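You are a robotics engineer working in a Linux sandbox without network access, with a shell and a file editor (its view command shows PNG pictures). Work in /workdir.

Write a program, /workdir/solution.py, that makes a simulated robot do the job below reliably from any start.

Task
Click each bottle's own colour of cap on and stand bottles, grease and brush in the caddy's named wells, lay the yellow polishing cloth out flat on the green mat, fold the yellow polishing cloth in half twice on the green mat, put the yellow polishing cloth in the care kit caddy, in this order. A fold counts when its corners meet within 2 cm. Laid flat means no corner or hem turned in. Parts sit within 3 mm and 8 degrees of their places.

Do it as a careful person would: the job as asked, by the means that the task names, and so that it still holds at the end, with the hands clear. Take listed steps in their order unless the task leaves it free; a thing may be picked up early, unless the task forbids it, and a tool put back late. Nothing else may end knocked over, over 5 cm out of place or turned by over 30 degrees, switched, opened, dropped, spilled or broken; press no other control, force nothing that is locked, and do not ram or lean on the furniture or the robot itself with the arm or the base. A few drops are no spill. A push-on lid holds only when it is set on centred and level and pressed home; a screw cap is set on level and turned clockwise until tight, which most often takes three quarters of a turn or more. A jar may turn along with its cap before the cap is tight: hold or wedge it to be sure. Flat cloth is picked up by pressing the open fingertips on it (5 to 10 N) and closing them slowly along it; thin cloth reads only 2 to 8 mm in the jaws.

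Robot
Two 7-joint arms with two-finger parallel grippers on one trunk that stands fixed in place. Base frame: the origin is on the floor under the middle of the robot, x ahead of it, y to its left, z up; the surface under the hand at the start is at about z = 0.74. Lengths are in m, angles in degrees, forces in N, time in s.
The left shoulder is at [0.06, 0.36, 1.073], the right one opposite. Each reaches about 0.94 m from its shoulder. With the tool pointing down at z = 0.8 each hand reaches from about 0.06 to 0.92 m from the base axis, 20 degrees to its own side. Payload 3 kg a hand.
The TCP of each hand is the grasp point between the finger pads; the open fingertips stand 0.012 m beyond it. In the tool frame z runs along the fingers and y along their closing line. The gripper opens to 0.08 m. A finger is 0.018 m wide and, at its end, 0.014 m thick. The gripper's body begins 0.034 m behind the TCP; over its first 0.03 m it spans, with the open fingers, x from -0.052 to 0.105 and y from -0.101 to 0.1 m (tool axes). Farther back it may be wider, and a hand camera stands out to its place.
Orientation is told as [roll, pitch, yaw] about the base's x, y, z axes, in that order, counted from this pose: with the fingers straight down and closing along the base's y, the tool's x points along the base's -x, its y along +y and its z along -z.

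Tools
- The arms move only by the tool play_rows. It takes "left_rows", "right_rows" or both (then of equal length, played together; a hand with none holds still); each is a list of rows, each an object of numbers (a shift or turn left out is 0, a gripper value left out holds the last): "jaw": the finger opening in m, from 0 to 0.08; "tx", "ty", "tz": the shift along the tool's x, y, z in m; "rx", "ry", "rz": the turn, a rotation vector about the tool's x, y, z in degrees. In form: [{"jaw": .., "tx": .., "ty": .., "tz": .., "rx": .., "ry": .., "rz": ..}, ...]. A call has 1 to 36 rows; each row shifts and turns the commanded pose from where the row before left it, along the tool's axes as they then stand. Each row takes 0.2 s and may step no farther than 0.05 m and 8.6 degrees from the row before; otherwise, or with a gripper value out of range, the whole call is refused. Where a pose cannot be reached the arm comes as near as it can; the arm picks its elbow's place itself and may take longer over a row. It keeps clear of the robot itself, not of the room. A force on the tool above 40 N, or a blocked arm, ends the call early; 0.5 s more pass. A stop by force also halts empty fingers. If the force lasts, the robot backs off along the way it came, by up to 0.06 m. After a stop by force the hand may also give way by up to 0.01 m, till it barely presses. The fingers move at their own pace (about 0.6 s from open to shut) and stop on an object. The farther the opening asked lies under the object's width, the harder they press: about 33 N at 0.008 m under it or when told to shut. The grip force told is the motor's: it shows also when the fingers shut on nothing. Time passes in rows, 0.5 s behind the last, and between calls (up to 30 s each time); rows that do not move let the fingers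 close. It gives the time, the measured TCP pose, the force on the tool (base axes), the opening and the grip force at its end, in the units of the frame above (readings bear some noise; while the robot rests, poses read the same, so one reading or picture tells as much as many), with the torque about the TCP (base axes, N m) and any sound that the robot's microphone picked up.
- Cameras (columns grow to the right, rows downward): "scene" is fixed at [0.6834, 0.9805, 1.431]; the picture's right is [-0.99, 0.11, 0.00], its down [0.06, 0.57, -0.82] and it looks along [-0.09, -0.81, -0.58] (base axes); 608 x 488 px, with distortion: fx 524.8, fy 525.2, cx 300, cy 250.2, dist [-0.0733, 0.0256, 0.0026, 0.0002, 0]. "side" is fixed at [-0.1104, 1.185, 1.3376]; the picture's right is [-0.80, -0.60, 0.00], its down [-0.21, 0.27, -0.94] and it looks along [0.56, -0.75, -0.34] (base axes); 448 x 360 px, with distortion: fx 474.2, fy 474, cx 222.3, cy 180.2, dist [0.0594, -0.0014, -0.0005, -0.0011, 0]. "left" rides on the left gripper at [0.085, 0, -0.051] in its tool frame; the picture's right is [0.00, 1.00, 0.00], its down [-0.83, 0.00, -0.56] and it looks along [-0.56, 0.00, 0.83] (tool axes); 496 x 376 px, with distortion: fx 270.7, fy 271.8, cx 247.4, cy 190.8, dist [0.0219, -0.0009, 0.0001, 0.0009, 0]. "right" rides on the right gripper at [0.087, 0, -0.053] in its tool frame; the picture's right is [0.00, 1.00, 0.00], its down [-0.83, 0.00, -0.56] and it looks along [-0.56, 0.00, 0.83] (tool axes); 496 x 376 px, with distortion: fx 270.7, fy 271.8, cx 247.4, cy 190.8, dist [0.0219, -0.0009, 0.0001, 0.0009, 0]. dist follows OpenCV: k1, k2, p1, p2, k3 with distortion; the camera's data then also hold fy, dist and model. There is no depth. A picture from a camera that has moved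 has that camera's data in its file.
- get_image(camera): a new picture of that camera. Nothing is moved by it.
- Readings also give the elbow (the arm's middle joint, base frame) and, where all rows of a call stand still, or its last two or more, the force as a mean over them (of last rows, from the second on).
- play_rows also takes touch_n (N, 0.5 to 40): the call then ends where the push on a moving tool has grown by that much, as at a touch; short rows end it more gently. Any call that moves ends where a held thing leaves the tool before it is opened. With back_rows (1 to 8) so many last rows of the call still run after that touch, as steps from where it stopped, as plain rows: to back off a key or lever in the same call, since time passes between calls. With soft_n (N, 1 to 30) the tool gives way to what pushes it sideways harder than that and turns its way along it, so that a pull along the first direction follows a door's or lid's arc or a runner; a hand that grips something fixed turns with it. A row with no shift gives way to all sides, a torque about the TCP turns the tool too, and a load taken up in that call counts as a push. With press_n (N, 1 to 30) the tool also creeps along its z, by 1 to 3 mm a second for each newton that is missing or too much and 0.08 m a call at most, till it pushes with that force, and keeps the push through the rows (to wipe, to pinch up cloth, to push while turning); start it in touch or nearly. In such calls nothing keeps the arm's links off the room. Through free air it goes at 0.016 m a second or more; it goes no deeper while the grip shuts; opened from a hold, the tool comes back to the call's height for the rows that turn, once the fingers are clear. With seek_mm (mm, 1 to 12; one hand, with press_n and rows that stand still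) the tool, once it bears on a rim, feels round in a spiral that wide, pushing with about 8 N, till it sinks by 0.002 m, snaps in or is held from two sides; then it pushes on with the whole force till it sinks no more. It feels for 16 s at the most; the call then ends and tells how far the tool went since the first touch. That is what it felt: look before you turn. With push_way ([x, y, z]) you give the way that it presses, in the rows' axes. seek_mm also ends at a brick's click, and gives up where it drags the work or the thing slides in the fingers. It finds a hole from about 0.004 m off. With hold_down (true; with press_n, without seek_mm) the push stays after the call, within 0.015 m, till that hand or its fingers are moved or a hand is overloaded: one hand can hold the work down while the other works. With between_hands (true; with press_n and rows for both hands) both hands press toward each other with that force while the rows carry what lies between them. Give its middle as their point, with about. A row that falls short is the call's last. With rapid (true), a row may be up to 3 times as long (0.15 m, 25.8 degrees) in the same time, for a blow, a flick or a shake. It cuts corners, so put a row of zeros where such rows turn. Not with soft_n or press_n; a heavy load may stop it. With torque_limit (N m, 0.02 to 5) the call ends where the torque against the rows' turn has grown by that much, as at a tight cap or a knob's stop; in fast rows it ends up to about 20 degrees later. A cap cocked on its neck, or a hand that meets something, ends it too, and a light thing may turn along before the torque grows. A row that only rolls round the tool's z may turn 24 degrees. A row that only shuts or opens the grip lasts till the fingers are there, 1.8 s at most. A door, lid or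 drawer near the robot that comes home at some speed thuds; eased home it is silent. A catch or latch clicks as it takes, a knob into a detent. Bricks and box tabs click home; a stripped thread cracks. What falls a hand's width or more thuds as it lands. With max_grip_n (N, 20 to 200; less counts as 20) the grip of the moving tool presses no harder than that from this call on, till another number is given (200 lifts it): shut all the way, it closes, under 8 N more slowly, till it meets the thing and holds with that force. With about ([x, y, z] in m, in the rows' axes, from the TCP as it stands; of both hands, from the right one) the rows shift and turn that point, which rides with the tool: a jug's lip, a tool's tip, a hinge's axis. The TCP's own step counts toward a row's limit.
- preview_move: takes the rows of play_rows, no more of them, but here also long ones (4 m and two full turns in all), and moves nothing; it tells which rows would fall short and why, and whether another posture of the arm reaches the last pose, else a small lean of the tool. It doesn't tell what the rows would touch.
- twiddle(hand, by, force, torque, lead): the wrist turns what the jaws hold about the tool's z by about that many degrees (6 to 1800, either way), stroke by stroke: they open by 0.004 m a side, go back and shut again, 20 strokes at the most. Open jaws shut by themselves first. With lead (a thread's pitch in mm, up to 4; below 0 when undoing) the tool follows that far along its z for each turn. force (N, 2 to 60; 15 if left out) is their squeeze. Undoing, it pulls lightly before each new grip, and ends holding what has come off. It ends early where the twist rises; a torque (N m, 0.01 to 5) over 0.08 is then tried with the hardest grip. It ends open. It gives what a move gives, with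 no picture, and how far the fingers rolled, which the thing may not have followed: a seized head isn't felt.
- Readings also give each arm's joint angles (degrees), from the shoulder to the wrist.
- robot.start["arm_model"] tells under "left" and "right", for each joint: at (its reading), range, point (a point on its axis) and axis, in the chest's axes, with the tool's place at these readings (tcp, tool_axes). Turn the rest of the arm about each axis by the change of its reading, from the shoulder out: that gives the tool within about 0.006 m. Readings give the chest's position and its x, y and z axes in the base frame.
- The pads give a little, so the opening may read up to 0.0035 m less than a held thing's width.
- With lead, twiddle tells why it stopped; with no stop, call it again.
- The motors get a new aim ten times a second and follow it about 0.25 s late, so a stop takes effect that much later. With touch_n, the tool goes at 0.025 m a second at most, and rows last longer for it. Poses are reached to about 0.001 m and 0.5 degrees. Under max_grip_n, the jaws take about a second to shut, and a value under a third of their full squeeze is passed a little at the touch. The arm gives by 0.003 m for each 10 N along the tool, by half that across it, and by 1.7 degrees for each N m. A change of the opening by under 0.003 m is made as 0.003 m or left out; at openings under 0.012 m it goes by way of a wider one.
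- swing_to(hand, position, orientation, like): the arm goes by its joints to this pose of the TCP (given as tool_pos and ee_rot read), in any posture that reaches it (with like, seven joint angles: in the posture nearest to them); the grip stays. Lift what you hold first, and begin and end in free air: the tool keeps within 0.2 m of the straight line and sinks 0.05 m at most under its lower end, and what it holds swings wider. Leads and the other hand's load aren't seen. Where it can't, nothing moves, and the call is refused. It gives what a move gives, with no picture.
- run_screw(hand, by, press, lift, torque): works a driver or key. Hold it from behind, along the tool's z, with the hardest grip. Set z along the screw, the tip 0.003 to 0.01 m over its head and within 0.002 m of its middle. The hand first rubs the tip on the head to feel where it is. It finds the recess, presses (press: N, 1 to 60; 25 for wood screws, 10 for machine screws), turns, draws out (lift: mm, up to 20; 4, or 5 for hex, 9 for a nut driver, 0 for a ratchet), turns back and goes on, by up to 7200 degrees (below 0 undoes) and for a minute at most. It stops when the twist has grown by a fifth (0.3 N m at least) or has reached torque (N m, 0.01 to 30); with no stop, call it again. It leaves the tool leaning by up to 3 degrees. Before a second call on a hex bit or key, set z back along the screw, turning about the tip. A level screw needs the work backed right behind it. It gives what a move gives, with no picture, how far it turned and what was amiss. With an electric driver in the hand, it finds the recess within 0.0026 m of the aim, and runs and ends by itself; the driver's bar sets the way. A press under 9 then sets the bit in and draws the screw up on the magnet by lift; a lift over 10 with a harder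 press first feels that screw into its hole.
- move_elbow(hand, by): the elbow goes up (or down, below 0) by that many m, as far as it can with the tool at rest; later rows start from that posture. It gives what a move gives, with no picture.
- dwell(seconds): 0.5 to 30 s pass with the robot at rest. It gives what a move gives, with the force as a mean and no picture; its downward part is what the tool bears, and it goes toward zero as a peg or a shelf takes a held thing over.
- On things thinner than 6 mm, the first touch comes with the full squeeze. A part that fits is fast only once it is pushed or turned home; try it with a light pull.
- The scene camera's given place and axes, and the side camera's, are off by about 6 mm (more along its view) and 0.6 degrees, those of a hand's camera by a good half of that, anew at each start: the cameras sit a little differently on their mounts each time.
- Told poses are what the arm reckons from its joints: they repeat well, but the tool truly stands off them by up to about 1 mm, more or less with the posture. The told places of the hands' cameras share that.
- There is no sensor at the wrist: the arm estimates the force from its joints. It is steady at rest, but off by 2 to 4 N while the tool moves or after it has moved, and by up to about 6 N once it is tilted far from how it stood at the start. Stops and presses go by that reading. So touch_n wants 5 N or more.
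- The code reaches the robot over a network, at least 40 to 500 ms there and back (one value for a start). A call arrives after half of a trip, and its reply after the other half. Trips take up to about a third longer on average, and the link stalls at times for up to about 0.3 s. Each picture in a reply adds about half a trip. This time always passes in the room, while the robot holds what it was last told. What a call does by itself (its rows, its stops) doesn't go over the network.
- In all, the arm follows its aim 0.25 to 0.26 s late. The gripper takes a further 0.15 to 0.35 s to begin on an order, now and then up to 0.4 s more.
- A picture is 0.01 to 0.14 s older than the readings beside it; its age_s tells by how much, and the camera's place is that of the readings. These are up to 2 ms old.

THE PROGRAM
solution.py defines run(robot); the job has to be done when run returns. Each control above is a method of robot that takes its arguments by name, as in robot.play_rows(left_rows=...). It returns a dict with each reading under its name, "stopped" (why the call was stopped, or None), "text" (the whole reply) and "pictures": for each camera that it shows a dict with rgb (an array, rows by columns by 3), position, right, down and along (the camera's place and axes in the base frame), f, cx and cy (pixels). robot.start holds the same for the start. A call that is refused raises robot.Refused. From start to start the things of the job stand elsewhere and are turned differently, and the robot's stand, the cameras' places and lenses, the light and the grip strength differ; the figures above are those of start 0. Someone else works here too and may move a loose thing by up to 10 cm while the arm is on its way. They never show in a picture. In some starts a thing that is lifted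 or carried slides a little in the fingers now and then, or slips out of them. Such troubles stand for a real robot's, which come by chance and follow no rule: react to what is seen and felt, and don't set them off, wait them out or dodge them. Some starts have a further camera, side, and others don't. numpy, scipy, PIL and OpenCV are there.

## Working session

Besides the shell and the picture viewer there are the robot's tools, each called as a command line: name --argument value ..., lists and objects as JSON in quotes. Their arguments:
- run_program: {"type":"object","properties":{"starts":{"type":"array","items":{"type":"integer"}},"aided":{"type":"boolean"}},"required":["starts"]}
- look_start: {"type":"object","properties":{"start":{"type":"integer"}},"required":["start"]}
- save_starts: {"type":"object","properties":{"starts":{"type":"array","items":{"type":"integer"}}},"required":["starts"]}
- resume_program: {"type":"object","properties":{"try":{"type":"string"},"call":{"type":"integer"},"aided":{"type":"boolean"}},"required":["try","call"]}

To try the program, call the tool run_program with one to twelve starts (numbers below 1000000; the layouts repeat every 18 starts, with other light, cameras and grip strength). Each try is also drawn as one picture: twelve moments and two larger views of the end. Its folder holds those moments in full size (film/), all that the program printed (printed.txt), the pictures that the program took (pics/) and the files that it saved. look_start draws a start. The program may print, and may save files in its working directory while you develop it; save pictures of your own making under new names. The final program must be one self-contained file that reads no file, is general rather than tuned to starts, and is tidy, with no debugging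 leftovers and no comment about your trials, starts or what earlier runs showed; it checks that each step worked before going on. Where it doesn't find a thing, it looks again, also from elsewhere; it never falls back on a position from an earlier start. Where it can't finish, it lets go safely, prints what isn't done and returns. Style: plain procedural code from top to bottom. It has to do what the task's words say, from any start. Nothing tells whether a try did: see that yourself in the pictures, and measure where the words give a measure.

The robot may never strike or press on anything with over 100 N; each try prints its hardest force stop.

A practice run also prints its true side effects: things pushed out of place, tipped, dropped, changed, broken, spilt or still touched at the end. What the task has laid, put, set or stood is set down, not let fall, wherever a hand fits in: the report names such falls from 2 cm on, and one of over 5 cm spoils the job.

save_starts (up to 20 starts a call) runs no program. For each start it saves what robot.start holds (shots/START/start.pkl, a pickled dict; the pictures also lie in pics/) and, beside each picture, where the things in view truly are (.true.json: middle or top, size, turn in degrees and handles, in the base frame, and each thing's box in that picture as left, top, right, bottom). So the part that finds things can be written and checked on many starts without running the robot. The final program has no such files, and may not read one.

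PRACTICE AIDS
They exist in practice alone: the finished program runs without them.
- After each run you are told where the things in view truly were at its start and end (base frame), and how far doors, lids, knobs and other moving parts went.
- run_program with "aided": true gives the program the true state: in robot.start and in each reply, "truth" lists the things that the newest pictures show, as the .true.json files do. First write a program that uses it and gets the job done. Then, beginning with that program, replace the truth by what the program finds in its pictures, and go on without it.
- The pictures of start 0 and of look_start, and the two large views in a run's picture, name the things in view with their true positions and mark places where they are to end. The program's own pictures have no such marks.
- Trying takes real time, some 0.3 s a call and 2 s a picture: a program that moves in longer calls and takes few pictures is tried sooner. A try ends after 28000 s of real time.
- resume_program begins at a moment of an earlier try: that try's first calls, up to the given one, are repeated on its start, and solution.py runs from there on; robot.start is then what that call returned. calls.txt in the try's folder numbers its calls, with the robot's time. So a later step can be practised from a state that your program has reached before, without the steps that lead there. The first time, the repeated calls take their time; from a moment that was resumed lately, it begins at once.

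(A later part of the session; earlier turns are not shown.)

```bash
cd /workdir; cat src/p2_vision.py
```

```text
# ---------------------------------------------------------------- pictures

def prepared(picture, camera):
    """A picture with its camera's pose as arrays, its colour maps, and the pixels that no finger hides."""
    view = {'camera': camera, 'rgb': balanced(picture['rgb'].astype(np.float32)),
            'told': (np.array(picture['position']), np.array([picture[name] for name in ('right', 'down', 'along')])),
            'lens': np.array([[picture['f'], 0, picture['cx']], [0, picture.get('fy', picture['f']), picture['cy']], [0, 0, 1]]),
            'dist': np.array(picture.get('dist', np.zeros(5)), float)}
    view = mounted(view, mounts.get(camera, np.zeros(6)))
    view.update(colour_maps(view['rgb']), free=np.ones(view['rgb'].shape[:2], np.float32))
    if camera in HANDS:
        pose = measured_pose(camera)
        for box in hand_boxes(width(camera))[len(HAND_BOXES):]:
            view = hiding(view, box_corners(pose, [box]))
    return view


def hiding(view, points, margin=4):
    """The view without the patch that some points span."""
    free, hull = view['free'].copy(), cv2.convexHull(project(view, points).astype(np.int32))
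    cv2.polylines(cv2.fillConvexPoly(free, hull, 0.0), [hull], True, 0.0, 2 * margin)
    return {**view, 'free': free}


def mounted(view, mount):
    """The view with its camera shifted (mm) and turned (degrees) in its own axes."""
    point, axes = view['told']
    turn = Rotation.from_rotvec(mount[3:], degrees=True).as_matrix()
    return {**view, 'at': point + mount[:3] @ axes / 1000, 'axes': turn.T @ axes}


def look(camera):
    return prepared(call('get_image', camera=camera)['pictures'][camera], camera)


def ramp(value, low, high):
    return np.clip((value - low) / (high - low), 0, 1).astype(np.float32)


def balanced(rgb):
    """The picture without the colour cast that its grey things show."""
    pixels = rgb[::4, ::4].reshape(-1, 3)
    top = pixels.max(axis=1)
    grey = (top > 50) & (top < 240) & (pixels.min(axis=1) > 0.68 * top) & (pixels @ [-0.5, 1, -0.5] < 0.07 * top)
    if grey.sum() < 200:
        return rgb
    return rgb / np.median(pixels[grey] / pixels[grey].mean(axis=1, keepdims=True), axis=0)


def colour_maps(rgb):
    """For each colour of the job, how surely each pixel has it (0 to 1)."""
    r, g, b = cv2.GaussianBlur(rgb, (0, 0), 0.7).transpose(2, 0, 1)
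    top, low = np.maximum(np.maximum(r, g), b) + 10, np.minimum(np.minimum(r, g), b)
    redness = (r - g) / np.maximum(r - b, 1)
    warm = ramp((r - b) / top, 0.25, 0.45)
    greenness = g - (r + b) / 2
    greenish = ramp(greenness / top, 0.07, 0.13) * ramp((g - np.maximum(r, b)) / top, 0.0, 0.06)
    of_mat = greenness[(greenish > 0.9) & (greenness < 0.22 * top)]
    glaring = ramp(greenness / (np.percentile(of_mat, 80) if len(of_mat) > 3000 else 20), 1.25, 1.55)
    return {'blue': ramp((b - np.maximum(r, 0.9 * g)) / np.minimum(top, 150), 0.14, 0.32), 'mat': greenish,
            'green': greenish * np.maximum(ramp(greenness / top, 0.235, 0.3), glaring),
            'yellow': warm * ramp(redness, 0.46, 0.41) * ramp((g - b) / top, 0.22, 0.32),
            'wood': warm * ramp(redness, 0.36, 0.41) * ramp(redness, 0.64, 0.58),
            'orange': warm * ramp(redness, 0.58, 0.64),
            'grey': ramp((top - 10 - low) / top, 0.3, 0.2), 'light': np.log(low + 10)}


def project(view, points):
    local = (np.asarray(points, float) - view['at']) @ view['axes'].T
    x, y = np.moveaxis(local[..., :2] / np.maximum(local[..., 2:], 1e-3), -1, 0)
    k1, k2, p1, p2, k3 = view['dist']
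    r2 = np.minimum(x * x + y * y, 4.0)
    gain = 1 + k1 * r2 + k2 * r2 ** 2 + k3 * r2 ** 3
    bent = np.stack([x * gain + 2 * p1 * x * y + p2 * (r2 + 2 * x * x), y * gain + p1 * (r2 + 2 * y * y) + 2 * p2 * x * y], -1)
    return np.clip(bent * np.diag(view['lens'])[:2] + view['lens'][:2, 2], -2000, 2000)


def on_level(view, pixels, z):
    """Where the rays through some pixels meet the level z."""
    flat = cv2.undistortPoints(np.asarray(pixels, float).reshape(-1, 1, 2), view['lens'], view['dist']).reshape(-1, 2)
    rays = np.column_stack([flat, np.ones(len(flat))]) @ view['axes']
    return view['at'][:2] + rays[:, :2] * (np.reshape(z, (-1, 1)) - view['at'][2]) / np.minimum(rays[:, 2:], -1e-3)


def make_grid(middle, yaw, half_length, half_width, cell):
    """Level points in rows and columns; the columns advance along the yaw."""
    along, across = (np.arange(-round(half / cell), round(half / cell) + 1) * cell for half in (half_length, half_width))
    return middle[:2] + along[None, :, None] * heading(yaw) + across[:, None, None] * heading(yaw + 90)


def grid_points(grid, cells):
    return grid[0, 0] + np.asarray(cells, float) @ np.array([grid[0, 1] - grid[0, 0], grid[1, 0] - grid[0, 0]])


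def grid_cells(grid, points):
    return (points - grid[0, 0]) @ np.linalg.inv(np.array([grid[0, 1] - grid[0, 0], grid[1, 0] - grid[0, 0]]))


def from_above(view, grid, z, *names):
    """The named maps of a view as they would look from straight above, if all lay on the level z."""
    pixels = project(view, np.dstack([grid, np.full(grid.shape[:2], z)])).astype(np.float32)
    return [cv2.remap(view[name], pixels, None, cv2.INTER_LINEAR) for name in names]


def disc(radius):
    return cv2.getStructuringElement(cv2.MORPH_ELLIPSE, (2 * radius + 1, 2 * radius + 1))


def blobs(mask, least=1):
    """The connected patches of a mask, largest first, each as its cells (column, row)."""
    count, labels, stats, _ = cv2.connectedComponentsWithStats(mask.astype(np.uint8))
    order = [k for k in 1 + np.argsort(-stats[1:count, cv2.CC_STAT_AREA]) if stats[k, cv2.CC_STAT_AREA] >= least]
    return [np.argwhere(labels == k)[:, ::-1] for k in order[:40]]


def rectangle(points):
    """Middle, yaw of the long side, length and breadth of the least rectangle round some points."""
    middle, (a, b), yaw = cv2.minAreaRect((points * 1000).astype(np.float32))
    return np.array(middle) / 1000, yaw if a >= b else yaw + 90, max(a, b) / 1000, min(a, b) / 1000


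# ---------------------------------------------------------------- finding the mat, the wall and the caddy

def find_mat(views):
    """The mat's middle and the yaw of its long side, pointing away from the robot; None if it isn't seen."""
    grid = make_grid(np.array([0.65, 0.0]), 0, 0.6, 1.0, 0.004)
    best = None
    for view in views:
        green = cv2.morphologyEx((from_above(view, grid, MAT_TOP, 'mat')[0] > 0.5).astype(np.uint8), cv2.MORPH_OPEN, disc(7))
        for cells in blobs(green, 3000)[:1]:
            middle, yaw, length, breadth = rectangle(grid_points(grid, cells))
            error = abs(length - MAT_SIZE[0]) + abs(breadth - MAT_SIZE[1]) + (0 if view['camera'] in HANDS else 0.015)
            yaw = angle_of(middle) + wrap(yaw - angle_of(middle), 180)
            if error < 0.12 and (best is None or error < best[0]):
                best = error, middle + (MAT_SIZE[0] - length) / 2 * heading(yaw), yaw
    return best and best[1:]


def find_wall(views):
    """The v of the bench's back edge: the first long step in brightness behind the mat."""
    grid = make_grid(bench_point(-0.1, -0.55), world['mat_yaw'], 0.4, 0.2, 0.004)
    edges = []
    for view in views:
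        light, free, grey = from_above(view, grid, TABLE, 'light', 'free', 'grey')
        clear = cv2.erode((free * grey > 0.5).astype(np.uint8), disc(3)) > 0
        steps = np.where(clear, cv2.Sobel(cv2.GaussianBlur(light, (0, 0), 1.5), -1, 0, 1) / 8, np.nan)
        profile = np.array([abs(np.nanmedian(row)) if np.isfinite(row).sum() > 30 else 0.0 for row in steps])
        strong = np.flatnonzero(profile > max(0.012, 0.5 * profile.max()))
        if len(strong):
            edges.append(bench_coords(grid[strong[-1], 0])[1] - 0.005)
    return float(np.median(edges)) if edges else None


def find_words(view, middle, reach):
    """White words on a dark ground near a point: for each its pixel, its place and its length."""
    grid = make_grid(middle, 0, reach, reach, 0.0006)
    light, free, grey = from_above(view, grid, CADDY_TOP, 'light', 'free', 'grey')
    ground = cv2.morphologyEx(cv2.GaussianBlur(light, (0, 0), 1.0), cv2.MORPH_OPEN, disc(12))
    shine = np.clip(np.exp(light - ground) - 1.2, 0, None) * (grey > 0.3)
    letters = (shine > np.maximum(0.3, 0.3 * cv2.dilate(shine, disc(8)))).astype(np.uint8)
    inside = cv2.erode((free > 0.5).astype(np.uint8), disc(4))
    words = []
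    for cells in blobs(cv2.morphologyEx(letters, cv2.MORPH_CLOSE, disc(4)), 300):
        place, yaw, length, breadth = rectangle(grid_points(grid, cells))
        if 0.018 < length < 0.07 and 0.005 < breadth < 0.018 and inside[cells[:, 1], cells[:, 0]].all():
            place = grid_points(grid, cells.mean(axis=0))
            words.append({'pixel': project(view, at_height(place, CADDY_TOP)), 'yaw': yaw, 'length': length, 'breadth': breadth})
    return words


def caddy_points(caddy, local):
    """Points of the caddy (u along its row of wells, v toward its tray) in the base frame."""
    return caddy[:2] + np.asarray(local)[..., :2] @ np.array([heading(caddy[2]), heading(caddy[2] + 90)])


def find_caddy(view, near, reach=0.25):
    """The caddy's x, y and yaw from its labels, with the pairs (label, pixel) behind them; or None."""
    words = find_words(view, near, reach)
    pairs = [(k, word, on_level(view, word['pixel'], label[2])[0]) for word in words for k, label in enumerate(LABELS)
             if abs(word['length'] - label[3]) < 0.003 and abs(word['breadth'] - label[4]) < 0.003]
    best = None
    for (k1, word1, at1), (k2, word2, at2) in itertools.combinations(pairs, 2):
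        if k1 == k2 or abs(distance(at1, at2) - distance(LABELS[k1], LABELS[k2])) > 0.004:
            continue
        yaw = angle_of(at2 - at1) - angle_of(LABELS[k2] - LABELS[k1])
        caddy = np.array([*(at1 - caddy_points([0, 0, yaw], LABELS[k1])), yaw])
        agree = [(k, word, at) for k, word, at in pairs
                 if distance(at, caddy_points(caddy, LABELS[k])) < 0.005 and abs(wrap(word['yaw'] - yaw, 180)) < 12]
        score = len(agree) - 50 * sum(abs(word['length'] - LABELS[k, 3]) for k, word, _ in agree)
        if 'caddy' in world:
            score += 0.8 * (abs(wrap(yaw - world['caddy'][2])) < 40)
        if score > 2.4 and (best is None or score > best[0]):
            best = score, caddy, agree
    if best is None:
        return None
    _, caddy, agree = best
    labels, places = LABELS[[k for k, _, _ in agree]], np.array([at for _, _, at in agree])
    caddy = least_squares(lambda guess: 1000 * (caddy_points(guess, labels) - places).ravel(), caddy, loss='soft_l1').x
    return caddy, [(k, word['pixel']) for k, word, _ in agree]


def fit_mount(sightings, caddy):
    """How a hand's camera sits on its mount, from several views of the labels; also the mean miss in mm."""
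    def misses(unknown):
        found = [1000 * (on_level(mounted(view, unknown[:6]), [pixel for _, pixel in seen], LABELS[[k for k, _ in seen], 2])
                         - caddy_points(unknown[6:] * [0.001, 0.001, 1], LABELS[[k for k, _ in seen]])).ravel()
                 for view, seen in sightings]
        return np.concatenate(found + [0.3 * unknown[:6] / [3, 3, 3, 0.35, 0.35, 0.35]])
    fit = least_squares(misses, np.concatenate([np.zeros(6), caddy * [1000, 1000, 1]]), loss='soft_l1', f_scale=0.4)
    return fit.x[:6], np.abs(fit.fun[:-6]).mean()


# ---------------------------------------------------------------- finding the parts

def outline(name, section, yaw):
    """Points round a stretch of a part, given as pairs of height and radius, about the middle of its foot."""
    if name == 'brush':
        flat = np.array([[a, b] for a in np.linspace(-0.03, 0.03, 7) for b in (-0.01, 0.01)]) @ np.array([heading(yaw), heading(yaw + 90)])
        return np.array([[*point, z] for z, _ in section for point in flat])
    return np.array([[*(radius * heading(angle)), z] for z, radius in section for angle in range(0, 360, 15)])


def stencil(view, grid, level, name, foot, yaw):
    """Weights that add up to 1 where the part's colour should show and to -1 on a band round the part."""
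    canvas = np.zeros(grid.shape[:2], np.uint8)
    for coloured, section in sections(name):
        rays = foot + outline(name, section, yaw) - view['at']
        cells = grid_cells(grid, view['at'][:2] + rays[:, :2] * (level - view['at'][2]) / rays[:, 2:])
        cv2.fillConvexPoly(canvas, cv2.convexHull(np.round(cells * 16).astype(np.int32)), 2 if coloured else 1, shift=4)
    band = (cv2.dilate(canvas, disc(round(0.004 / distance(grid[0, 0], grid[0, 1])))) > 0) & (canvas == 0)
    return ((canvas == 2) / max((canvas == 2).sum(), 1) - band / max(band.sum(), 1)).astype(np.float32)


def sections(name):
    """A part's stretches from the foot up, each with whether it bears the part's colour."""
    part = PARTS[name]
    if world['capped'].get(name):
        return part['sections'] + [(True, [(part['seat'], CAP_RADIUS), (part['seat'] + CAP_HEIGHT, CAP_RADIUS)])]
    return part['sections']


def skin(name, foot, yaw):
    """Points all over a part."""
    profile = np.array([level for _, section in sections(name) for level in section])
    heights = np.linspace(0, profile[-1, 0], 12)
    return foot + outline(name, np.column_stack([heights, np.interp(heights, *profile[np.argsort(profile[:, 0])].T)]), yaw)


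def part_height(name):
    return sections(name)[-1][1][-1][0]


def fit_part(view, name, foot, yaw=0.0, reach=0.008, cell=0.0005):
    """Slides a part's stencil over a view. Gives how well it fits at best (0 to 1), the foot and the yaw."""
    level = foot[2] + 0.8 * part_height(name)
    slant = distance(foot, view['at']) / max(view['at'][2] - foot[2] - part_height(name), 0.03)
    half = 0.045 + part_height(name) * min(slant, 1.5)
    yaws = yaw + np.arange(-6.0, 6.1, 1.0) if name == 'brush' else [0.0]
    for _ in range(2):
        grid = make_grid(foot, 0, half + reach, half + reach, cell)
        colour, free, grey = from_above(view, grid, level, PARTS[name]['colour'], 'free', 'grey')
        if name == 'grease':
            colour = cv2.morphologyEx(colour, cv2.MORPH_CLOSE, disc(round(0.003 / cell)))
            lid = np.percentile(colour[np.linalg.norm(grid - foot[:2], axis=2) < 0.015], 60)
            colour = ramp(colour - lid, -0.3, -0.1) * cv2.dilate(grey, disc(round(0.002 / cell)))
        margin = round(reach / cell)
        inner = grid[margin:-margin, margin:-margin]
        scores = np.array([cv2.matchTemplate(colour * free, stencil(view, inner, level, name, foot, turn), cv2.TM_CCORR)
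                           for turn in yaws])
        near_best = np.clip(scores - scores.max() + 0.01, 0, None)
        turn, row, column = (np.average(index, weights=near_best) for index in np.indices(scores.shape))
        foot, yaw = foot + [(column - margin) * cell, (row - margin) * cell, 0], float(np.interp(turn, range(len(yaws)), yaws))
        reach, yaws = 4 * cell, yaw + np.arange(-2.0, 2.1, 0.5) if name == 'brush' else [0.0]
    return float(scores.max()), foot, yaw


def view_middle(view):
    """The point of the bench in the middle of what a hand's camera sees past the fingers."""
    return on_level(view, [[view['lens'][0, 2], 0.35 * len(view['free'])]], TABLE)[0]


def bright_discs(view, radius, z):
    """The middles of the few patches on a level that are brighter than their surroundings on all sides."""
    grid = make_grid(view_middle(view), 0, 0.35, 0.35, 0.002)
    light, free, grey = from_above(view, grid, z, 'light', 'free', 'grey')
    light = cv2.GaussianBlur(cv2.morphologyEx(light, cv2.MORPH_CLOSE, disc(1)), (0, 0), 1.0)
    inner, outer = ([np.roll(light, np.round(ring / 0.002 * heading(angle)).astype(int), (0, 1)) for angle in range(0, 360, 30)]
                    for ring in (radius - 0.005, radius + 0.005))
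    contrast = np.sort(np.min(inner, axis=0) - outer, axis=0)[2] * free * grey
    return [grid_points(grid, cells.mean(axis=0)) for cells in blobs(contrast > 0.06)[:4]]


def find_part(view, name):
    """The best fit of a part in a view; None if it isn't there."""
    if name == 'grease':
        guesses = [(middle, 0.0) for middle in bright_discs(view, grip_width(name) / 2, TABLE + part_height(name))]
    else:
        mask = cv2.morphologyEx((view[PARTS[name]['colour']] * view['free'] > 0.5).astype(np.uint8), cv2.MORPH_OPEN, disc(1))
        level = TABLE + 0.8 * PARTS[name].get('seat', part_height(name))
        boxes = [rectangle(on_level(view, pixels, level)) for pixels in blobs(mask, 25)]
        guesses = [(middle, yaw) for middle, yaw, length, _ in boxes if length < 0.13]
    fits = [fit_part(view, name, at_height(middle, floor_at(middle)), yaw, 0.02, 0.001) for middle, yaw in guesses if on_bench(middle)]
    fits = [fit_part(view, name, at_height(foot, floor_at(foot)), yaw, 0.003) for score, foot, yaw in fits if score > 0.4]
    best = max(fits, key=lambda fit: fit[0], default=None)
    return best if best and best[0] > (0.75 if name == 'grease' else 0.55) else None


def on_bench(point):
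    u, v = bench_coords(point)
    return -0.7 < u < 0.25 and world['wall'] < v < MAT_SIZE[1] / 2 + 0.05


def caddy_coords(points):
    caddy = world['caddy']
    return (np.asarray(points)[..., :2] - caddy[:2]) @ np.array([heading(caddy[2]), heading(caddy[2] + 90)]).T


def floor_at(point):
    """The height of what a part would stand on at a point."""
    if 'caddy' in world and (np.abs(caddy_coords(point)) < CADDY_SIZE / 2).all():
        return CADDY_FLOOR
    return MAT_TOP if (np.abs(bench_coords(point)) < MAT_SIZE / 2).all() else TABLE
```

```bash
cd /workdir; cat src/p3_parts.py src/p5_run.py src/dev.py; cat off.py build.sh
```

```text
# ---------------------------------------------------------------- looking about

def viewpoint(hand, target, span, yaws=range(-90, 91, 30), tilts=(-20, -10, 0, 10, 20, 30)):
    """The cost and the pose of a hand whose camera looks at a point from a span away; None if there is none."""
    options = []
    for turn, tilt in itertools.product(yaws, tilts):
        axes = tool_axes(tilted(target, bearing(hand, target) + turn, tilt))
        pose = tilted(target - axes @ (span * SIGHT_LINE + CAMERA_AT), bearing(hand, target) + turn, tilt)
        if can_reach(hand, pose) and distance(pose, shoulder(hand)) > 0.25 and room_gap(pose) > 0.03:
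            options.append(((tilt - tilts[0]) / 20 + abs(turn) / 60 + 2 * distance(pose, shoulder(hand)), pose))
    return min(options, key=lambda option: option[0], default=None)


def look_at(target, span, hands=HANDS, **choices):
    """Takes a picture of a point with the hand that does it most easily."""
    options = [(option, hand) for hand in hands for option in [viewpoint(hand, target, span, **choices)] if option]
    if not options:
        raise Trouble('no camera can be brought over that place')
    (_, pose), hand = min(options, key=lambda option: option[0][0])
    travel(hand, pose, CARRY_Z if hand in world['held'] else TRAVEL_Z, jaw=None if hand in world['held'] else 0.08)
    return look(hand)


def note_heaps(view):
    """Keeps a height map of the crumpled fabric on the bench."""
    free, *colours = from_above(view, world['heap_grid'], TABLE + 0.02, 'free', *world['heaps'])
    seen = (free > 0.5) & (np.linalg.norm(world['heap_grid'] - view['at'][:2], axis=2) < 1.2 * (view['at'][2] - TABLE))
    for heights, colour in zip(world['heaps'].values(), colours):
        mask = cv2.morphologyEx((colour > 0.5).astype(np.uint8), cv2.MORPH_CLOSE, disc(2))
        mask = cv2.morphologyEx(mask, cv2.MORPH_OPEN, disc(1))
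        heights[seen] = np.minimum(0.012 * cv2.distanceTransform(mask, cv2.DIST_L2, 3), 0.065)[seen]


def note_things(view, wanted=None):
    """Takes in where a view shows the caddy and the loose parts. Gives the names of those seen."""
    seen = set()
    if view['camera'] in world['held']:
        view = hiding(view, skin(*held_part(view['camera'])), 8)
    found = find_caddy(view, view_middle(view), min(view['at'][2] - TABLE, 0.33))
    if found:
        world['caddy'] = found[0]
        world['parts'].update({name: well_place(name) for name in world['stowed']})
        seen.add('caddy')
    for name in PARTS:
        gone = name in world['stowed'] or name in [held[0] for held in world['held'].values()]
        if not gone and not world['capped'].get(name.removesuffix(' cap') if name.endswith(' cap') else None):
            fit = find_part(view, name)
            if fit and (fit[0] > 0.7 or name == wanted or name not in world['parts']):
                world['parts'][name] = fit[1:]
                seen.add(name)
        if name in world['parts'] and (name in seen or name in world['stowed']):
            view = hiding(view, skin(name, *world['parts'][name]))
    return seen


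def search(*names):
    """Looks over the bench, from more and more places, till the named things have all been seen."""
    missing = set(names)
    hands = [hand for hand in HANDS if hand in world['held']] or HANDS
    for count, (u, v, span) in enumerate(LOOKOUTS):
        try:
            view = look_at(bench_point(u, v), span, hands)
        except Trouble as trouble:
            print(f'Could not look at the bench from one place: {trouble}.')
            continue
        note_heaps(view)
        missing -= note_things(view)
        if not missing and (count or len(names) == 1):
            return
    raise Trouble('could not find the ' + ' or the '.join(sorted(missing)))


def calibrate(hand):
    """Learns how a hand's camera sits on its mount by looking at the caddy's labels from several sides."""
    if hand in mounts:
        return
    sightings = []
    for turn, span in ((0, 0.27), (-70, 0.2), (-150, 0.24), (70, 0.2)):
        target = at_height(caddy_points(world['caddy'], (0.0, -0.035)), CADDY_TOP)
        turns = [(turn + slack) * (1 if hand == 'left' else -1) for slack in (0, 20, -20)]
        if viewpoint(hand, target, span, turns, (0, 10)):
            view = look_at(target, span, [hand], yaws=turns, tilts=(0, 10))
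            found = find_caddy(view, target)
            if found:
                world['caddy'] = found[0]
                sightings.append((view, found[1]))
    mount, error = fit_mount(sightings, world['caddy']) if len(sightings) > 2 else (None, np.inf)
    if error > 0.7:
        raise Trouble('the views of the caddy do not agree')
    mounts[hand] = mount


def clutter(*but):
    """Points on everything that stands on the bench, but for the named parts and heaps."""
    local = make_grid(np.zeros(2), 0, *CADDY_SIZE / 2, 0.009).reshape(-1, 2)
    local = local[np.abs(local - TRAY).max(axis=1) > 0.083]
    points = [np.column_stack([caddy_points(world['caddy'], local), np.full(len(local), CADDY_TOP)])]
    points += [skin(name, *place) for name, place in world['parts'].items() if name not in but]
    points += [np.dstack([world['heap_grid'], TABLE + heights])[heights > 0]
               for colour, heights in world['heaps'].items() if colour not in but]
    return np.concatenate(points)


# ---------------------------------------------------------------- handling the parts

def well_place(name):
    return at_height(caddy_points(world['caddy'], WELLS[name]), CADDY_FLOOR), world['caddy'][2] + 90


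def seat_place(bottle):
    return world['parts'][bottle][0] + [0, 0, PARTS[bottle]['seat']], 0.0


def grip_height(name):
    """How far above its foot a part is gripped: a capped bottle by its cap, an open one under its shoulder."""
    if 'seat' in PARTS[name] and not world['capped'].get(name):
        return part_height(name) - 0.028
    return 0.038 if name in ('brush', 'grease') else part_height(name) - 0.003


def grip_width(name):
    return 2 * (CAP_RADIUS if world['capped'].get(name) else PARTS[name]['sections'][0][1][0][1])


def pose_for(hand, name, place, slack, tilts=(0,), but=()):
    """The cost and the pose of a hand that holds a part at a place, with some slack in its jaws; or None."""
    foot, yaw = place
    yaws = (yaw, yaw + 180) if name == 'brush' else world['mat_yaw'] + np.arange(0, 360, 10)
    return best_pose(hand, foot + [0, 0, grip_height(name)], yaws, grip_width(name) + slack, clutter(name, *but), tilts,
                     skin(name, foot, yaw))


def held_part(hand):
    """The name, foot and yaw of the part in a hand."""
    name, height = world['held'][hand][:2]
    return name, measured(hand)[0] - [0, 0, height], aims[hand][3]


def hover(hand, pose):
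    travel(hand, make_pose(at_height(pose, CARRY_Z if hand in world['held'] else TRAVEL_Z - 0.02), pose[3], pose[4:]),
           CARRY_Z if hand in world['held'] else TRAVEL_Z, jaw=None if hand in world['held'] else 0.06)


def aim_at(hand, wanted, plan):
    """Hovers over a planned pose and looks again, till the plan stands. Gives the pose and the last view."""
    for _ in range(4):
        option = plan()
        if option is None:
            raise Trouble(f'the {hand} hand has no way to the {wanted}')
        hover(hand, option[1])
        view = look(hand)
        note_heaps(hiding(view, skin(*held_part(hand)), 8) if hand in world['held'] else view)
        check_hold(hand)
        if wanted not in note_things(view, wanted):
            search(wanted)
            continue
        option = plan()
        if option and distance(option[1], aims[hand]) < 0.02 and abs(option[1][3] - aims[hand][3]) < 25:
            return option[1], view
    raise Trouble(f'the {wanted} is not where it was seen')


def check_hold(hand):
    if hand in world['held'] and abs(width(hand) - world['held'][hand][2]) > 0.004:
        raise Trouble(f"the {world['held'][hand][0]} has slipped")


def lower(hand, pose, clear, beyond, force=5):
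    """Goes down to some way above a pose, then on past it till something is touched. Gives how far above it that was."""
    move(hand, make_pose(at_height(pose, aims[hand][2]), pose[3], pose[4:]), shifted(pose, dz=clear), step=0.025)
    move(hand, shifted(pose, dz=-beyond), step=0.004, touch_n=force)
    return measured(hand)[0][2] - pose[2]


def pick(hand, name, tilts=(0,)):
    pose, _ = aim_at(hand, name, lambda: pose_for(hand, name, world['parts'][name], 0.016, tilts))
    foot = world['parts'][name][0]
    set_jaws([hand], grip_width(name) + 0.016)
    if lower(hand, pose, part_height(name) - grip_height(name) + TIP + 0.006, 0.0, 7) > 0.003:
        raise Trouble(f'the fingers met something over the {name}')
    set_jaws([hand], 0.0, max_grip_n=40)
    if abs(width(hand) - grip_width(name)) > 0.004:
        raise Trouble(f'the {name} is not in the fingers')
    world['held'][hand] = name, measured(hand)[0][2] - foot[2], width(hand), pose[4:] @ heading(pose[3])
    del world['parts'][name]
    move(hand, shifted(pose, dz=0.03), step=0.015)
    check_hold(hand)


def let_go(hand):
    """Opens the fingers a little and draws the hand straight up."""
    name, foot, yaw = held_part(hand)
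    set_jaws([hand], min(width(hand) + 0.012, 0.08))
    del world['held'][hand]
    world['parts'][name] = foot, yaw
    move(hand, shifted(aims[hand], dz=0.03), lifted(hand, shifted(aims[hand], dz=0.03), TRAVEL_Z), step=0.025)


def free_spot(hand, name, tilt, for_hands):
    """A pose in which to set a part down with room round it, where the given hands can take it again."""
    spots = make_grid(bench_point(-0.18, -0.09), world['mat_yaw'], 0.2, 0.18, 0.02).reshape(-1, 2)
    points = clutter(name)
    room = np.array([np.linalg.norm(points[:, :2] - spot, axis=1).min() for spot in spots])
    far = np.array([max(distance(spot, shoulder(other)) for other in for_hands) for spot in spots])
    for spot in spots[np.argsort(3 * np.maximum(far - 0.76, 0) + 0.05 * far - np.minimum(room, 0.09))]:
        level = all(floor_at(spot + 0.025 * heading(angle)) == floor_at(spot) != CADDY_FLOOR for angle in range(0, 360, 45))
        option = level and pose_for(hand, name, (at_height(spot, floor_at(spot)), bearing(hand, spot)), 0.016, (tilt,))
        if option:
            return option[1]
    raise Trouble(f'there is no room for the {name}')


def set_down(hand, for_hands):
    name, _, _, tilt = world['held'][hand]
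    pose = free_spot(hand, name, tilt, for_hands)
    hover(hand, pose)
    check_hold(hand)
    lower(hand, pose, 0.02, 0.008)
    let_go(hand)


def hand_for(name, place, but=()):
    """The hand that can take a part to a place. Moves it, or a bottle in its way, if neither can as things stand."""
    for _ in range(4):
        takes = {hand: pose_for(hand, name, world['parts'][name], 0.016) for hand in HANDS}
        puts = {hand: pose_for(hand, name, place(), 0.012, but=but) for hand in HANDS}
        costs = {hand: takes[hand][0] + puts[hand][0] + 2 * (hand not in mounts) for hand in HANDS if takes[hand] and puts[hand]}
        if costs:
            return min(costs, key=costs.get)
        foot = world['parts'][name][0]
        near = [bottle for bottle in BOTTLES if bottle != name and bottle not in world['stowed']
                and distance(world['parts'][bottle][0], foot) < 0.1]
        if but and any(takes.values()):
            shift(but[0], [hand for hand in HANDS if takes[hand]][:1])
        elif near and not any(takes.values()):
            shift(min(near, key=lambda bottle: distance(world['parts'][bottle][0], foot)), ['left'])
        else:
            shift(name, [hand for hand in HANDS if puts[hand]][:1] or HANDS)
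    raise Trouble(f'no hand can take the {name} to its place')


def shift(name, for_hands):
    """Moves a part to a free spot within easy reach of the given hands."""
    tilts = (0, 10, -10, 20, -20, -30)
    takes = {hand: pose_for(hand, name, world['parts'][name], 0.016, tilts) for hand in HANDS}
    costs = {hand: takes[hand][0] + 2 * (hand not in for_hands) for hand in HANDS if takes[hand]}
    if not costs:
        raise Trouble(f'no hand can get at the {name}')
    hand = min(costs, key=costs.get)
    calibrate(hand)
    pick(hand, name, tilts)
    set_down(hand, for_hands)


def click_cap(bottle):
    cap = bottle + ' cap'
    hand = hand_for(cap, lambda: seat_place(bottle), [bottle])
    calibrate(hand)
    pick(hand, cap)
    pose, _ = aim_at(hand, bottle, lambda: pose_for(hand, cap, seat_place(bottle), 0.012, but=[bottle]))
    above = lower(hand, pose, 0.025, 0.004)
    if above > 0.006:
        raise Trouble(f'the {cap} stopped on the nozzle')
    if 'snap' not in readings['text']:
        move(hand, shifted(pose, dz=-0.01), step=0.002, touch_n=18)
    if 'snap' not in readings['text']:
        raise Trouble(f'the {cap} did not click')
    let_go(hand)
    world['capped'][bottle] = True
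    del world['parts'][cap]


def stand_in_well(name):
    hand = hand_for(name, lambda: well_place(name))
    calibrate(hand)
    pick(hand, name)
    for _ in range(2):
        pose, _ = aim_at(hand, 'caddy', lambda: pose_for(hand, name, well_place(name), 0.012))
        above = lower(hand, pose, CADDY_TOP - CADDY_FLOOR + 0.012, 0.004)
        if above > 0.01:
            call('play_rows', **{hand + '_rows': [{}] * 3}, press_n=8, seek_mm=4)
            aims[hand] = measured_pose(hand)
            move(hand, make_pose(at_height(aims[hand], pose[2] - 0.004), pose[3]), step=0.004, touch_n=5)
            above = measured(hand)[0][2] - pose[2]
        if above < 0.01:
            break
    else:
        raise Trouble(f'the {name} does not go into its well')
    let_go(hand)
    world['stowed'].add(name)
    view = look(hand)
    note_things(view)
    score, foot, _ = fit_part(view, name, *well_place(name))
    if score < 0.45 or distance(foot, well_place(name)[0]) > 0.004:
        world['stowed'].remove(name)
        raise Trouble(f'the {name} does not stand in its well')


def recover():
    """After a mishap: sets down what is held, and brings the empty hands up."""
    for hand in HANDS:
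        aims[hand] = measured_pose(hand)
        if hand in world['held'] and width(hand) > 0.008:
            world['held'][hand] = (*world['held'][hand][:2], width(hand), world['held'][hand][3])
            set_down(hand, [hand])
        world['held'].pop(hand, None)
        if aims[hand][2] < TRAVEL_Z - 0.03:
            set_jaws([hand], min(width(hand) + 0.015, 0.08))
            move(hand, lifted(hand, aims[hand], TRAVEL_Z), step=0.02)


# ---------------------------------------------------------------- the job

def find_bench():
    views = [prepared(picture, camera) for camera, picture in robot.start['pictures'].items()]
    for hand in (None, *HANDS):
        if hand:
            inward = 0.12 * heading(bearing(hand, aims[hand]))
            move(hand, shifted(aims[hand], *-inward, 0.05))
            views = [look(camera) for camera in robot.start['pictures']]
        mat = find_mat(views)
        if mat:
            world['mat'], world['mat_yaw'] = mat
            world['wall'] = find_wall(views)
            if world['wall']:
                world['heap_grid'] = make_grid(bench_point(-0.1, -0.15), world['mat_yaw'], 0.5, 0.36, 0.01)
                world['heaps'] = {colour: np.zeros(world['heap_grid'].shape[:2]) for colour in ('orange', 'yellow')}
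                return
    raise Trouble('the mat and the bench are not to be seen')


def loose_parts():
    return [name for name in PARTS if name not in world['stowed'] and not (name.endswith(' cap') and world['capped'].get(name[:-4]))]


def persist(step, *arguments):
    """Does a step; after a mishap it makes things safe, looks again and tries anew."""
    for attempt in range(TRIES):
        try:
            if attempt:
                recover()
                search('caddy', *loose_parts())
            return step(*arguments)
        except Trouble as trouble:
            print(f'Trying again: {trouble}.')
    raise Trouble('it failed five times')


def run(the_robot):
    global robot
    robot = the_robot
    readings.update(robot.start)
    aims.update({hand: measured_pose(hand) for hand in HANDS})
    mounts.clear()
    world.update(shoulders={hand: np.array(robot.start['arm_model'][hand]['point'][0]) for hand in HANDS},
                 parts={}, held={}, capped={}, stowed=set())
    find_bench()
    persist(search, 'caddy', *PARTS)
    for bottle in BOTTLES:
        persist(click_cap, bottle)
    for name in WELLS:
        persist(stand_in_well, name)


# ---- development only
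import sys, pickle, time, traceback, functools
LOG=[]; TRUTH=[]; DEPTH=[0]
_call=call
def call(control, **a):
    r=_call(control, **a)
    if r.get('truth'): TRUTH[:]=r['truth']
    if control=='get_image':
        p=dict(r['pictures'][a['camera']]); p['rgb']=cv2.imencode('.png',p['rgb'])[1]
        LOG.append(dict(cam=a['camera'],pic=p,truth=r.get('truth'),S={k:v for k,v in readings.items() if k not in('pictures','text','truth')},
                        world=pickle.dumps({k:v for k,v in world.items() if k!='heap_grid'}),mounts=dict(mounts),aims=dict(aims),by=[f.name for f in traceback.extract_stack()[-7:-2]]))
    else:
        extra=[l[:150] for l in r['text'].split('\n') if not l.startswith(('left_','right_','chest','t:','left joints','right joints')) and 'as much as was asked' not in l]
        if extra: print('  '*DEPTH[0]+'!',r['t'],extra)
    return r
def short(x):
    if isinstance(x,np.ndarray): return str(np.round(x,4).tolist()) if x.size<13 else 'arr'
    if isinstance(x,dict): return '{'+','.join(f'{k}:{short(v)}' for k,v in x.items())+'}' if len(x)<8 else 'dict'
    if isinstance(x,(tuple,list,set)): return '('+','.join(short(v) for v in list(x)[:8])+')'
    if isinstance(x,(float,np.floating)): return '%.4f'%x
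    return 'fn' if callable(x) else str(x)
def traced(name):
    f=globals()[name]
    def g(*a,**k):
        print('  '*DEPTH[0]+name,short(a),'t',readings.get('t'),'#%d'%len(LOG)); DEPTH[0]+=1
        try: r=f(*a,**k)
        finally: DEPTH[0]-=1
        if r is not None: print('  '*DEPTH[0]+' ->',short(r))
        return r
    globals()[name]=g
def traced1(name):
    f=globals()[name]
    def g(*a,**k):
        r=f(*a,**k); print('  '*DEPTH[0]+name,short(a),'->',short(r),'t',readings.get('t'),'#%d'%len(LOG)); return r
    globals()[name]=g
for n in 'search calibrate pick shift set_down click_cap stand_in_well recover'.split(): traced(n)
for n in 'lower note_things'.split(): traced1(n)
_run=run
def run(r):
    out=sys.stdout; sys.stdout=open('out.txt','w',buffering=1)
    try: _run(r)
    except Exception: traceback.print_exc(file=sys.stdout); print(traceback.format_exc()[-300:],file=out)
    finally: print(mounts); pickle.dump(LOG,open('log.pkl','wb'))
TRIES=2
import pickle,json,glob,numpy as np,cv2,time,os
def load(*parts):
    src=''.join(open(f'/workdir/src/{p}.py').read() for p in parts); g={}; exec(compile(src,'sol','exec'),g); return g
def all_parts(): return [os.path.basename(f)[:-3] for f in sorted(glob.glob('/workdir/src/p[0-9]_*.py'))]
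def start_truth(s):
    T={}
    for f in glob.glob(f'/workdir/shots/{s}/pics/*.true.json'):
        d=json.load(open(f)); d=d['things'] if 'things' in d else list(d.values())[0]
        for t in d: T[(t['name'],tuple(t.get('centre',t.get('top'))))]=t
    return list(T.values())
def restore(G,l):
    G['readings'].update(l['S']); w=G['world']; w.clear(); w.update(pickle.loads(l['world'])); G['mounts'].clear(); G['mounts'].update(l['mounts']); G['aims'].update(l['aims'])
    if 'mat' in w: w['heap_grid']=G['make_grid'](G['bench_point'](-0.1,-0.15),w['mat_yaw'],0.5,0.36,0.01)
    p=dict(l['pic']); p['rgb']=cv2.imdecode(p['rgb'],1); return G['prepared'](p,l['cam'])
def log(run): return pickle.load(open(f'/workdir/runs/{run}/log.pkl','rb'))
def sheet(ims,cols,out='/workdir/v/a.png',scale=1.0,tags=None):
    ims=[np.clip(i,0,255).astype(np.uint8) for i in ims]; ims=[np.dstack([i]*3) if i.ndim==2 else i.copy() for i in ims]
    ims=[cv2.resize(i,None,fx=scale,fy=scale,interpolation=cv2.INTER_AREA) for i in ims]
    h=max(i.shape[0] for i in ims); w=max(i.shape[1] for i in ims); W=np.zeros((h*((len(ims)+cols-1)//cols),w*cols,3),np.uint8)
    for k,i in enumerate(ims):
        if tags: cv2.putText(i,str(tags[k]),(3,13),0,0.45,(255,0,255),1,cv2.LINE_AA)
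        W[h*(k//cols):h*(k//cols)+i.shape[0],w*(k%cols):w*(k%cols)+i.shape[1]]=i
    cv2.imwrite(out,W[...,::-1])
cd /workdir; cat src/p[0-9]_*.py $@ > solution.py; python3 -m pyflakes solution.py 2>/dev/null | head; python3 -c "import solution"
```

```bash
cd /workdir; for s in 1 4; do echo "=== $s"; cut -c1-190 runs/013_start$s/out.txt; done
```

```text
=== 1
search (caddy,oil,wash,oil cap,wash cap,brush,grease) t 0.0 #0
  note_things (dict) -> (wash cap,grease,oil cap,oil,brush,wash,caddy) t 2.0 #1
  note_things (dict) -> (grease,wash,oil) t 5.1 #2
click_cap (oil) t 5.1 #2
  calibrate (right) t 5.1 #2
  pick (right,oil cap) t 25.5 #6
    note_things (dict,oil cap) -> (wash cap,grease,brush,oil cap) t 29.1 #7
    lower (right,[0.4072, 0.2874, 0.757, 85.0, 0.0, 0.0],0.0210,0.0000,7) -> 0.0000 t 35.9 #7
  note_things (dict,oil) -> (grease,wash,oil,brush) t 41.7 #8
  lower (right,[0.6086, 0.1102, 0.829, 45.0, 0.0, 0.0],0.0250,0.0040) -> 0.0017 t 46.9 #8
  ! 48.8 ['heard: snap']
click_cap (wash) t 52.4 #8
  calibrate (right) t 52.4 #8
  pick (right,wash cap) t 52.4 #8
    note_things (dict,wash cap) -> (wash cap) t 54.9 #9
    lower (right,[0.4377, 0.3231, 0.757, 75.0, 0.0, 0.0],0.0210,0.0000,7) -> -0.0005 t 60.9 #9
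  note_things (dict,wash) -> (grease,wash,oil) t 67.2 #10
  lower (right,[0.6542, -0.0009, 0.839, 35.0, 0.0, 0.0],0.0250,0.0040) -> 0.0005 t 72.3 #10
  ! 74.2 ['heard: snap']
stand_in_well (brush) t 77.8 #10
  calibrate (right) t 77.8 #10
  pick (right,brush) t 77.8 #10
    note_things (dict,brush) -> (grease,brush) t 80.5 #11
    lower (right,[0.476, 0.2284, 0.778, 29.7385, 0.0, 0.0],0.0160,0.0000,7) -> 0.0002 t 86.3 #11
  note_things (dict,caddy) -> (wash,caddy) t 92.8 #12
  lower (right,[0.4282, -0.0265, 0.782, -45.0135, 0.0, -0.0],0.0300,0.0040) -> 0.0182 t 97.6 #12
  ! 113.2 ['the right tool went since the first touch: [-0.0062, 0.0025, -0.013]', 'stopped in row 3 (right hand): it sank and bears again, or is held from two sides; the commanded pose is n
  note_things (dict) -> (caddy) t 117.8 #13
stand_in_well (grease) t 117.8 #13
  calibrate (right) t 117.8 #13
  pick (right,grease) t 117.8 #13
    note_things (dict,grease) -> () t 121.5 #14
    search (grease) t 121.5 #14
      note_things (dict) -> (grease,wash,oil,caddy) t 131.5 #15
    note_things (dict,grease) -> () t 143.0 #16
    search (grease) t 143.0 #16
      note_things (dict) -> (grease,wash,oil,caddy) t 153.7 #17
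    note_things (dict,grease) -> () t 164.1 #18
    search (grease) t 164.1 #18
      note_things (dict) -> (grease,wash,oil,caddy) t 174.8 #19
    note_things (dict,grease) -> () t 185.9 #20
    search (grease) t 185.9 #20
      note_things (dict) -> (grease,wash,oil,caddy) t 195.8 #21
Trying again: the grease is not where it was seen.
recover () t 195.8 #21
search (caddy,oil,wash,grease) t 195.8 #21
  note_things (dict) -> (grease,wash,oil,caddy) t 198.4 #22
  note_things (dict) -> (grease,wash,oil) t 204.3 #23
stand_in_well (grease) t 204.3 #23
  calibrate (right) t 204.3 #23
  pick (right,grease) t 204.3 #23
    note_things (dict,grease) -> () t 212.8 #24
    search (grease) t 212.8 #24
      note_things (dict) -> (grease,wash,oil,caddy) t 223.4 #25
    note_things (dict,grease) -> () t 233.7 #26
    search (grease) t 233.7 #26
      note_things (dict) -> (grease,wash,oil,caddy) t 243.8 #27
    note_things (dict,grease) -> () t 254.2 #28
    search (grease) t 254.2 #28
      note_things (dict) -> (grease,wash,oil,caddy) t 264.2 #29
    note_things (dict,grease) -> () t 275.4 #30
    search (grease) t 275.4 #30
      note_things (dict) -> (grease,wash,oil,caddy) t 285.7 #31
Trying again: the grease is not where it was seen.
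Traceback (most recent call last):
  File "solution.py", line 1094, in run
    try: _run(r)
         ~~~~^^^
  File "solution.py", line 1051, in run
    persist(stand_in_well, name)
    ~~~~~~~^^^^^^^^^^^^^^^^^^^^^
  File "solution.py", line 1035, in persist
    raise Trouble('it failed five times')
<run_path>.Trouble: it failed five times
{'right': array([ 1.90437355, -1.71164031, -2.90281226, -0.57405607, -0.41792935,
        0.06429917])}
=== 4
search (caddy,oil,wash,oil cap,wash cap,brush,grease) t 0.0 #0
  note_things (dict) -> (grease,caddy,oil cap,brush,oil,wash cap,wash) t 2.1 #1
  note_things (dict) -> (wash,oil cap,grease,oil) t 9.1 #2
click_cap (oil) t 9.1 #2
  calibrate (right) t 9.1 #2
  pick (right,oil cap) t 24.1 #6
    note_things (dict,oil cap) -> (oil cap,brush) t 26.3 #7
    lower (right,[0.6009, 0.1138, 0.757, -5.0, 0.0, -0.0],0.0210,0.0000,7) -> -0.0017 t 31.6 #7
  note_things (dict,oil) -> (wash,oil) t 37.1 #8
  lower (right,[0.7971, -0.1004, 0.829, 15.0, 0.0, 0.0],0.0250,0.0040) -> 0.0015 t 41.6 #8
  ! 43.4 ['heard: snap']
click_cap (wash) t 46.4 #8
  calibrate (right) t 46.4 #8
  pick (right,wash cap) t 46.4 #8
    note_things (dict,wash cap) -> (brush,wash cap) t 49.7 #9
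    lower (right,[0.4719, 0.2378, 0.757, -15.0, 0.0, -0.0],0.0210,0.0000,7) -> 0.0001 t 55.2 #9
  note_things (dict,wash) -> (wash,grease,oil) t 61.8 #10
  lower (right,[0.719, 0.0099, 0.839, 25.0, 0.0, 0.0],0.0250,0.0040) -> 0.0012 t 66.1 #10
  ! 67.9 ['heard: snap']
stand_in_well (brush) t 70.7 #10
  calibrate (right) t 70.7 #10
  pick (right,brush) t 70.7 #10
    note_things (dict,brush) -> (caddy,grease,brush) t 73.5 #11
    lower (right,[0.5484, 0.1703, 0.778, -42.9306, 0.0, -0.0],0.0160,0.0000,7) -> 0.0001 t 78.2 #11
  note_things (dict,caddy) -> (caddy,oil) t 83.5 #12
  lower (right,[0.4988, -0.0976, 0.782, -44.6408, 0.0, -0.0],0.0300,0.0040) -> 0.0201 t 87.7 #12
  ! 98.5 ['the right tool went since the first touch: [-0.0023, -0.0021, -0.0084]', 'stopped in row 3 (right hand): it sank and bears again, or is held from two sides; the commanded pose is 
  note_things (dict,caddy) -> (caddy,oil) t 101.0 #13
  lower (right,[0.4988, -0.0993, 0.782, -44.752, 0.0, -0.0],0.0300,0.0040) -> 0.0117 t 105.8 #13
  ! 122.7 ['the right tool went since the first touch: [0.0002, -0.005, -0.0064]']
  note_things (dict) -> (caddy) t 126.9 #14
stand_in_well (grease) t 126.9 #14
  calibrate (right) t 126.9 #14
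  pick (right,grease) t 126.9 #14
    note_things (dict,grease) -> (wash,grease) t 129.3 #15
    lower (right,[0.65, 0.064, 0.778, -35.0, 0.0, -0.0],0.0180,0.0000,7) -> -0.0002 t 134.4 #15
    ! 137.5 ['stopped in row 2 (right hand): the held thing left the tool; the commanded pose is now the measured one']
Trying again: stopped in row 2 (right hand): the held thing left the tool; the commanded pose is now the measured one.
recover () t 137.5 #15
  set_down (right,(right)) t 137.5 #15
Trying again: the grease has slipped.
Traceback (most recent call last):
  File "solution.py", line 1094, in run
    try: _run(r)
         ~~~~^^^
  File "solution.py", line 1051, in run
    persist(stand_in_well, name)
    ~~~~~~~^^^^^^^^^^^^^^^^^^^^^
  File "solution.py", line 1035, in persist
    raise Trouble('it failed five times')
<run_path>.Trouble: it failed five times
{'right': array([ 2.20023982, -1.74343011,  4.21223467, -0.47337741,  0.23776281,
        0.29374236])}
```

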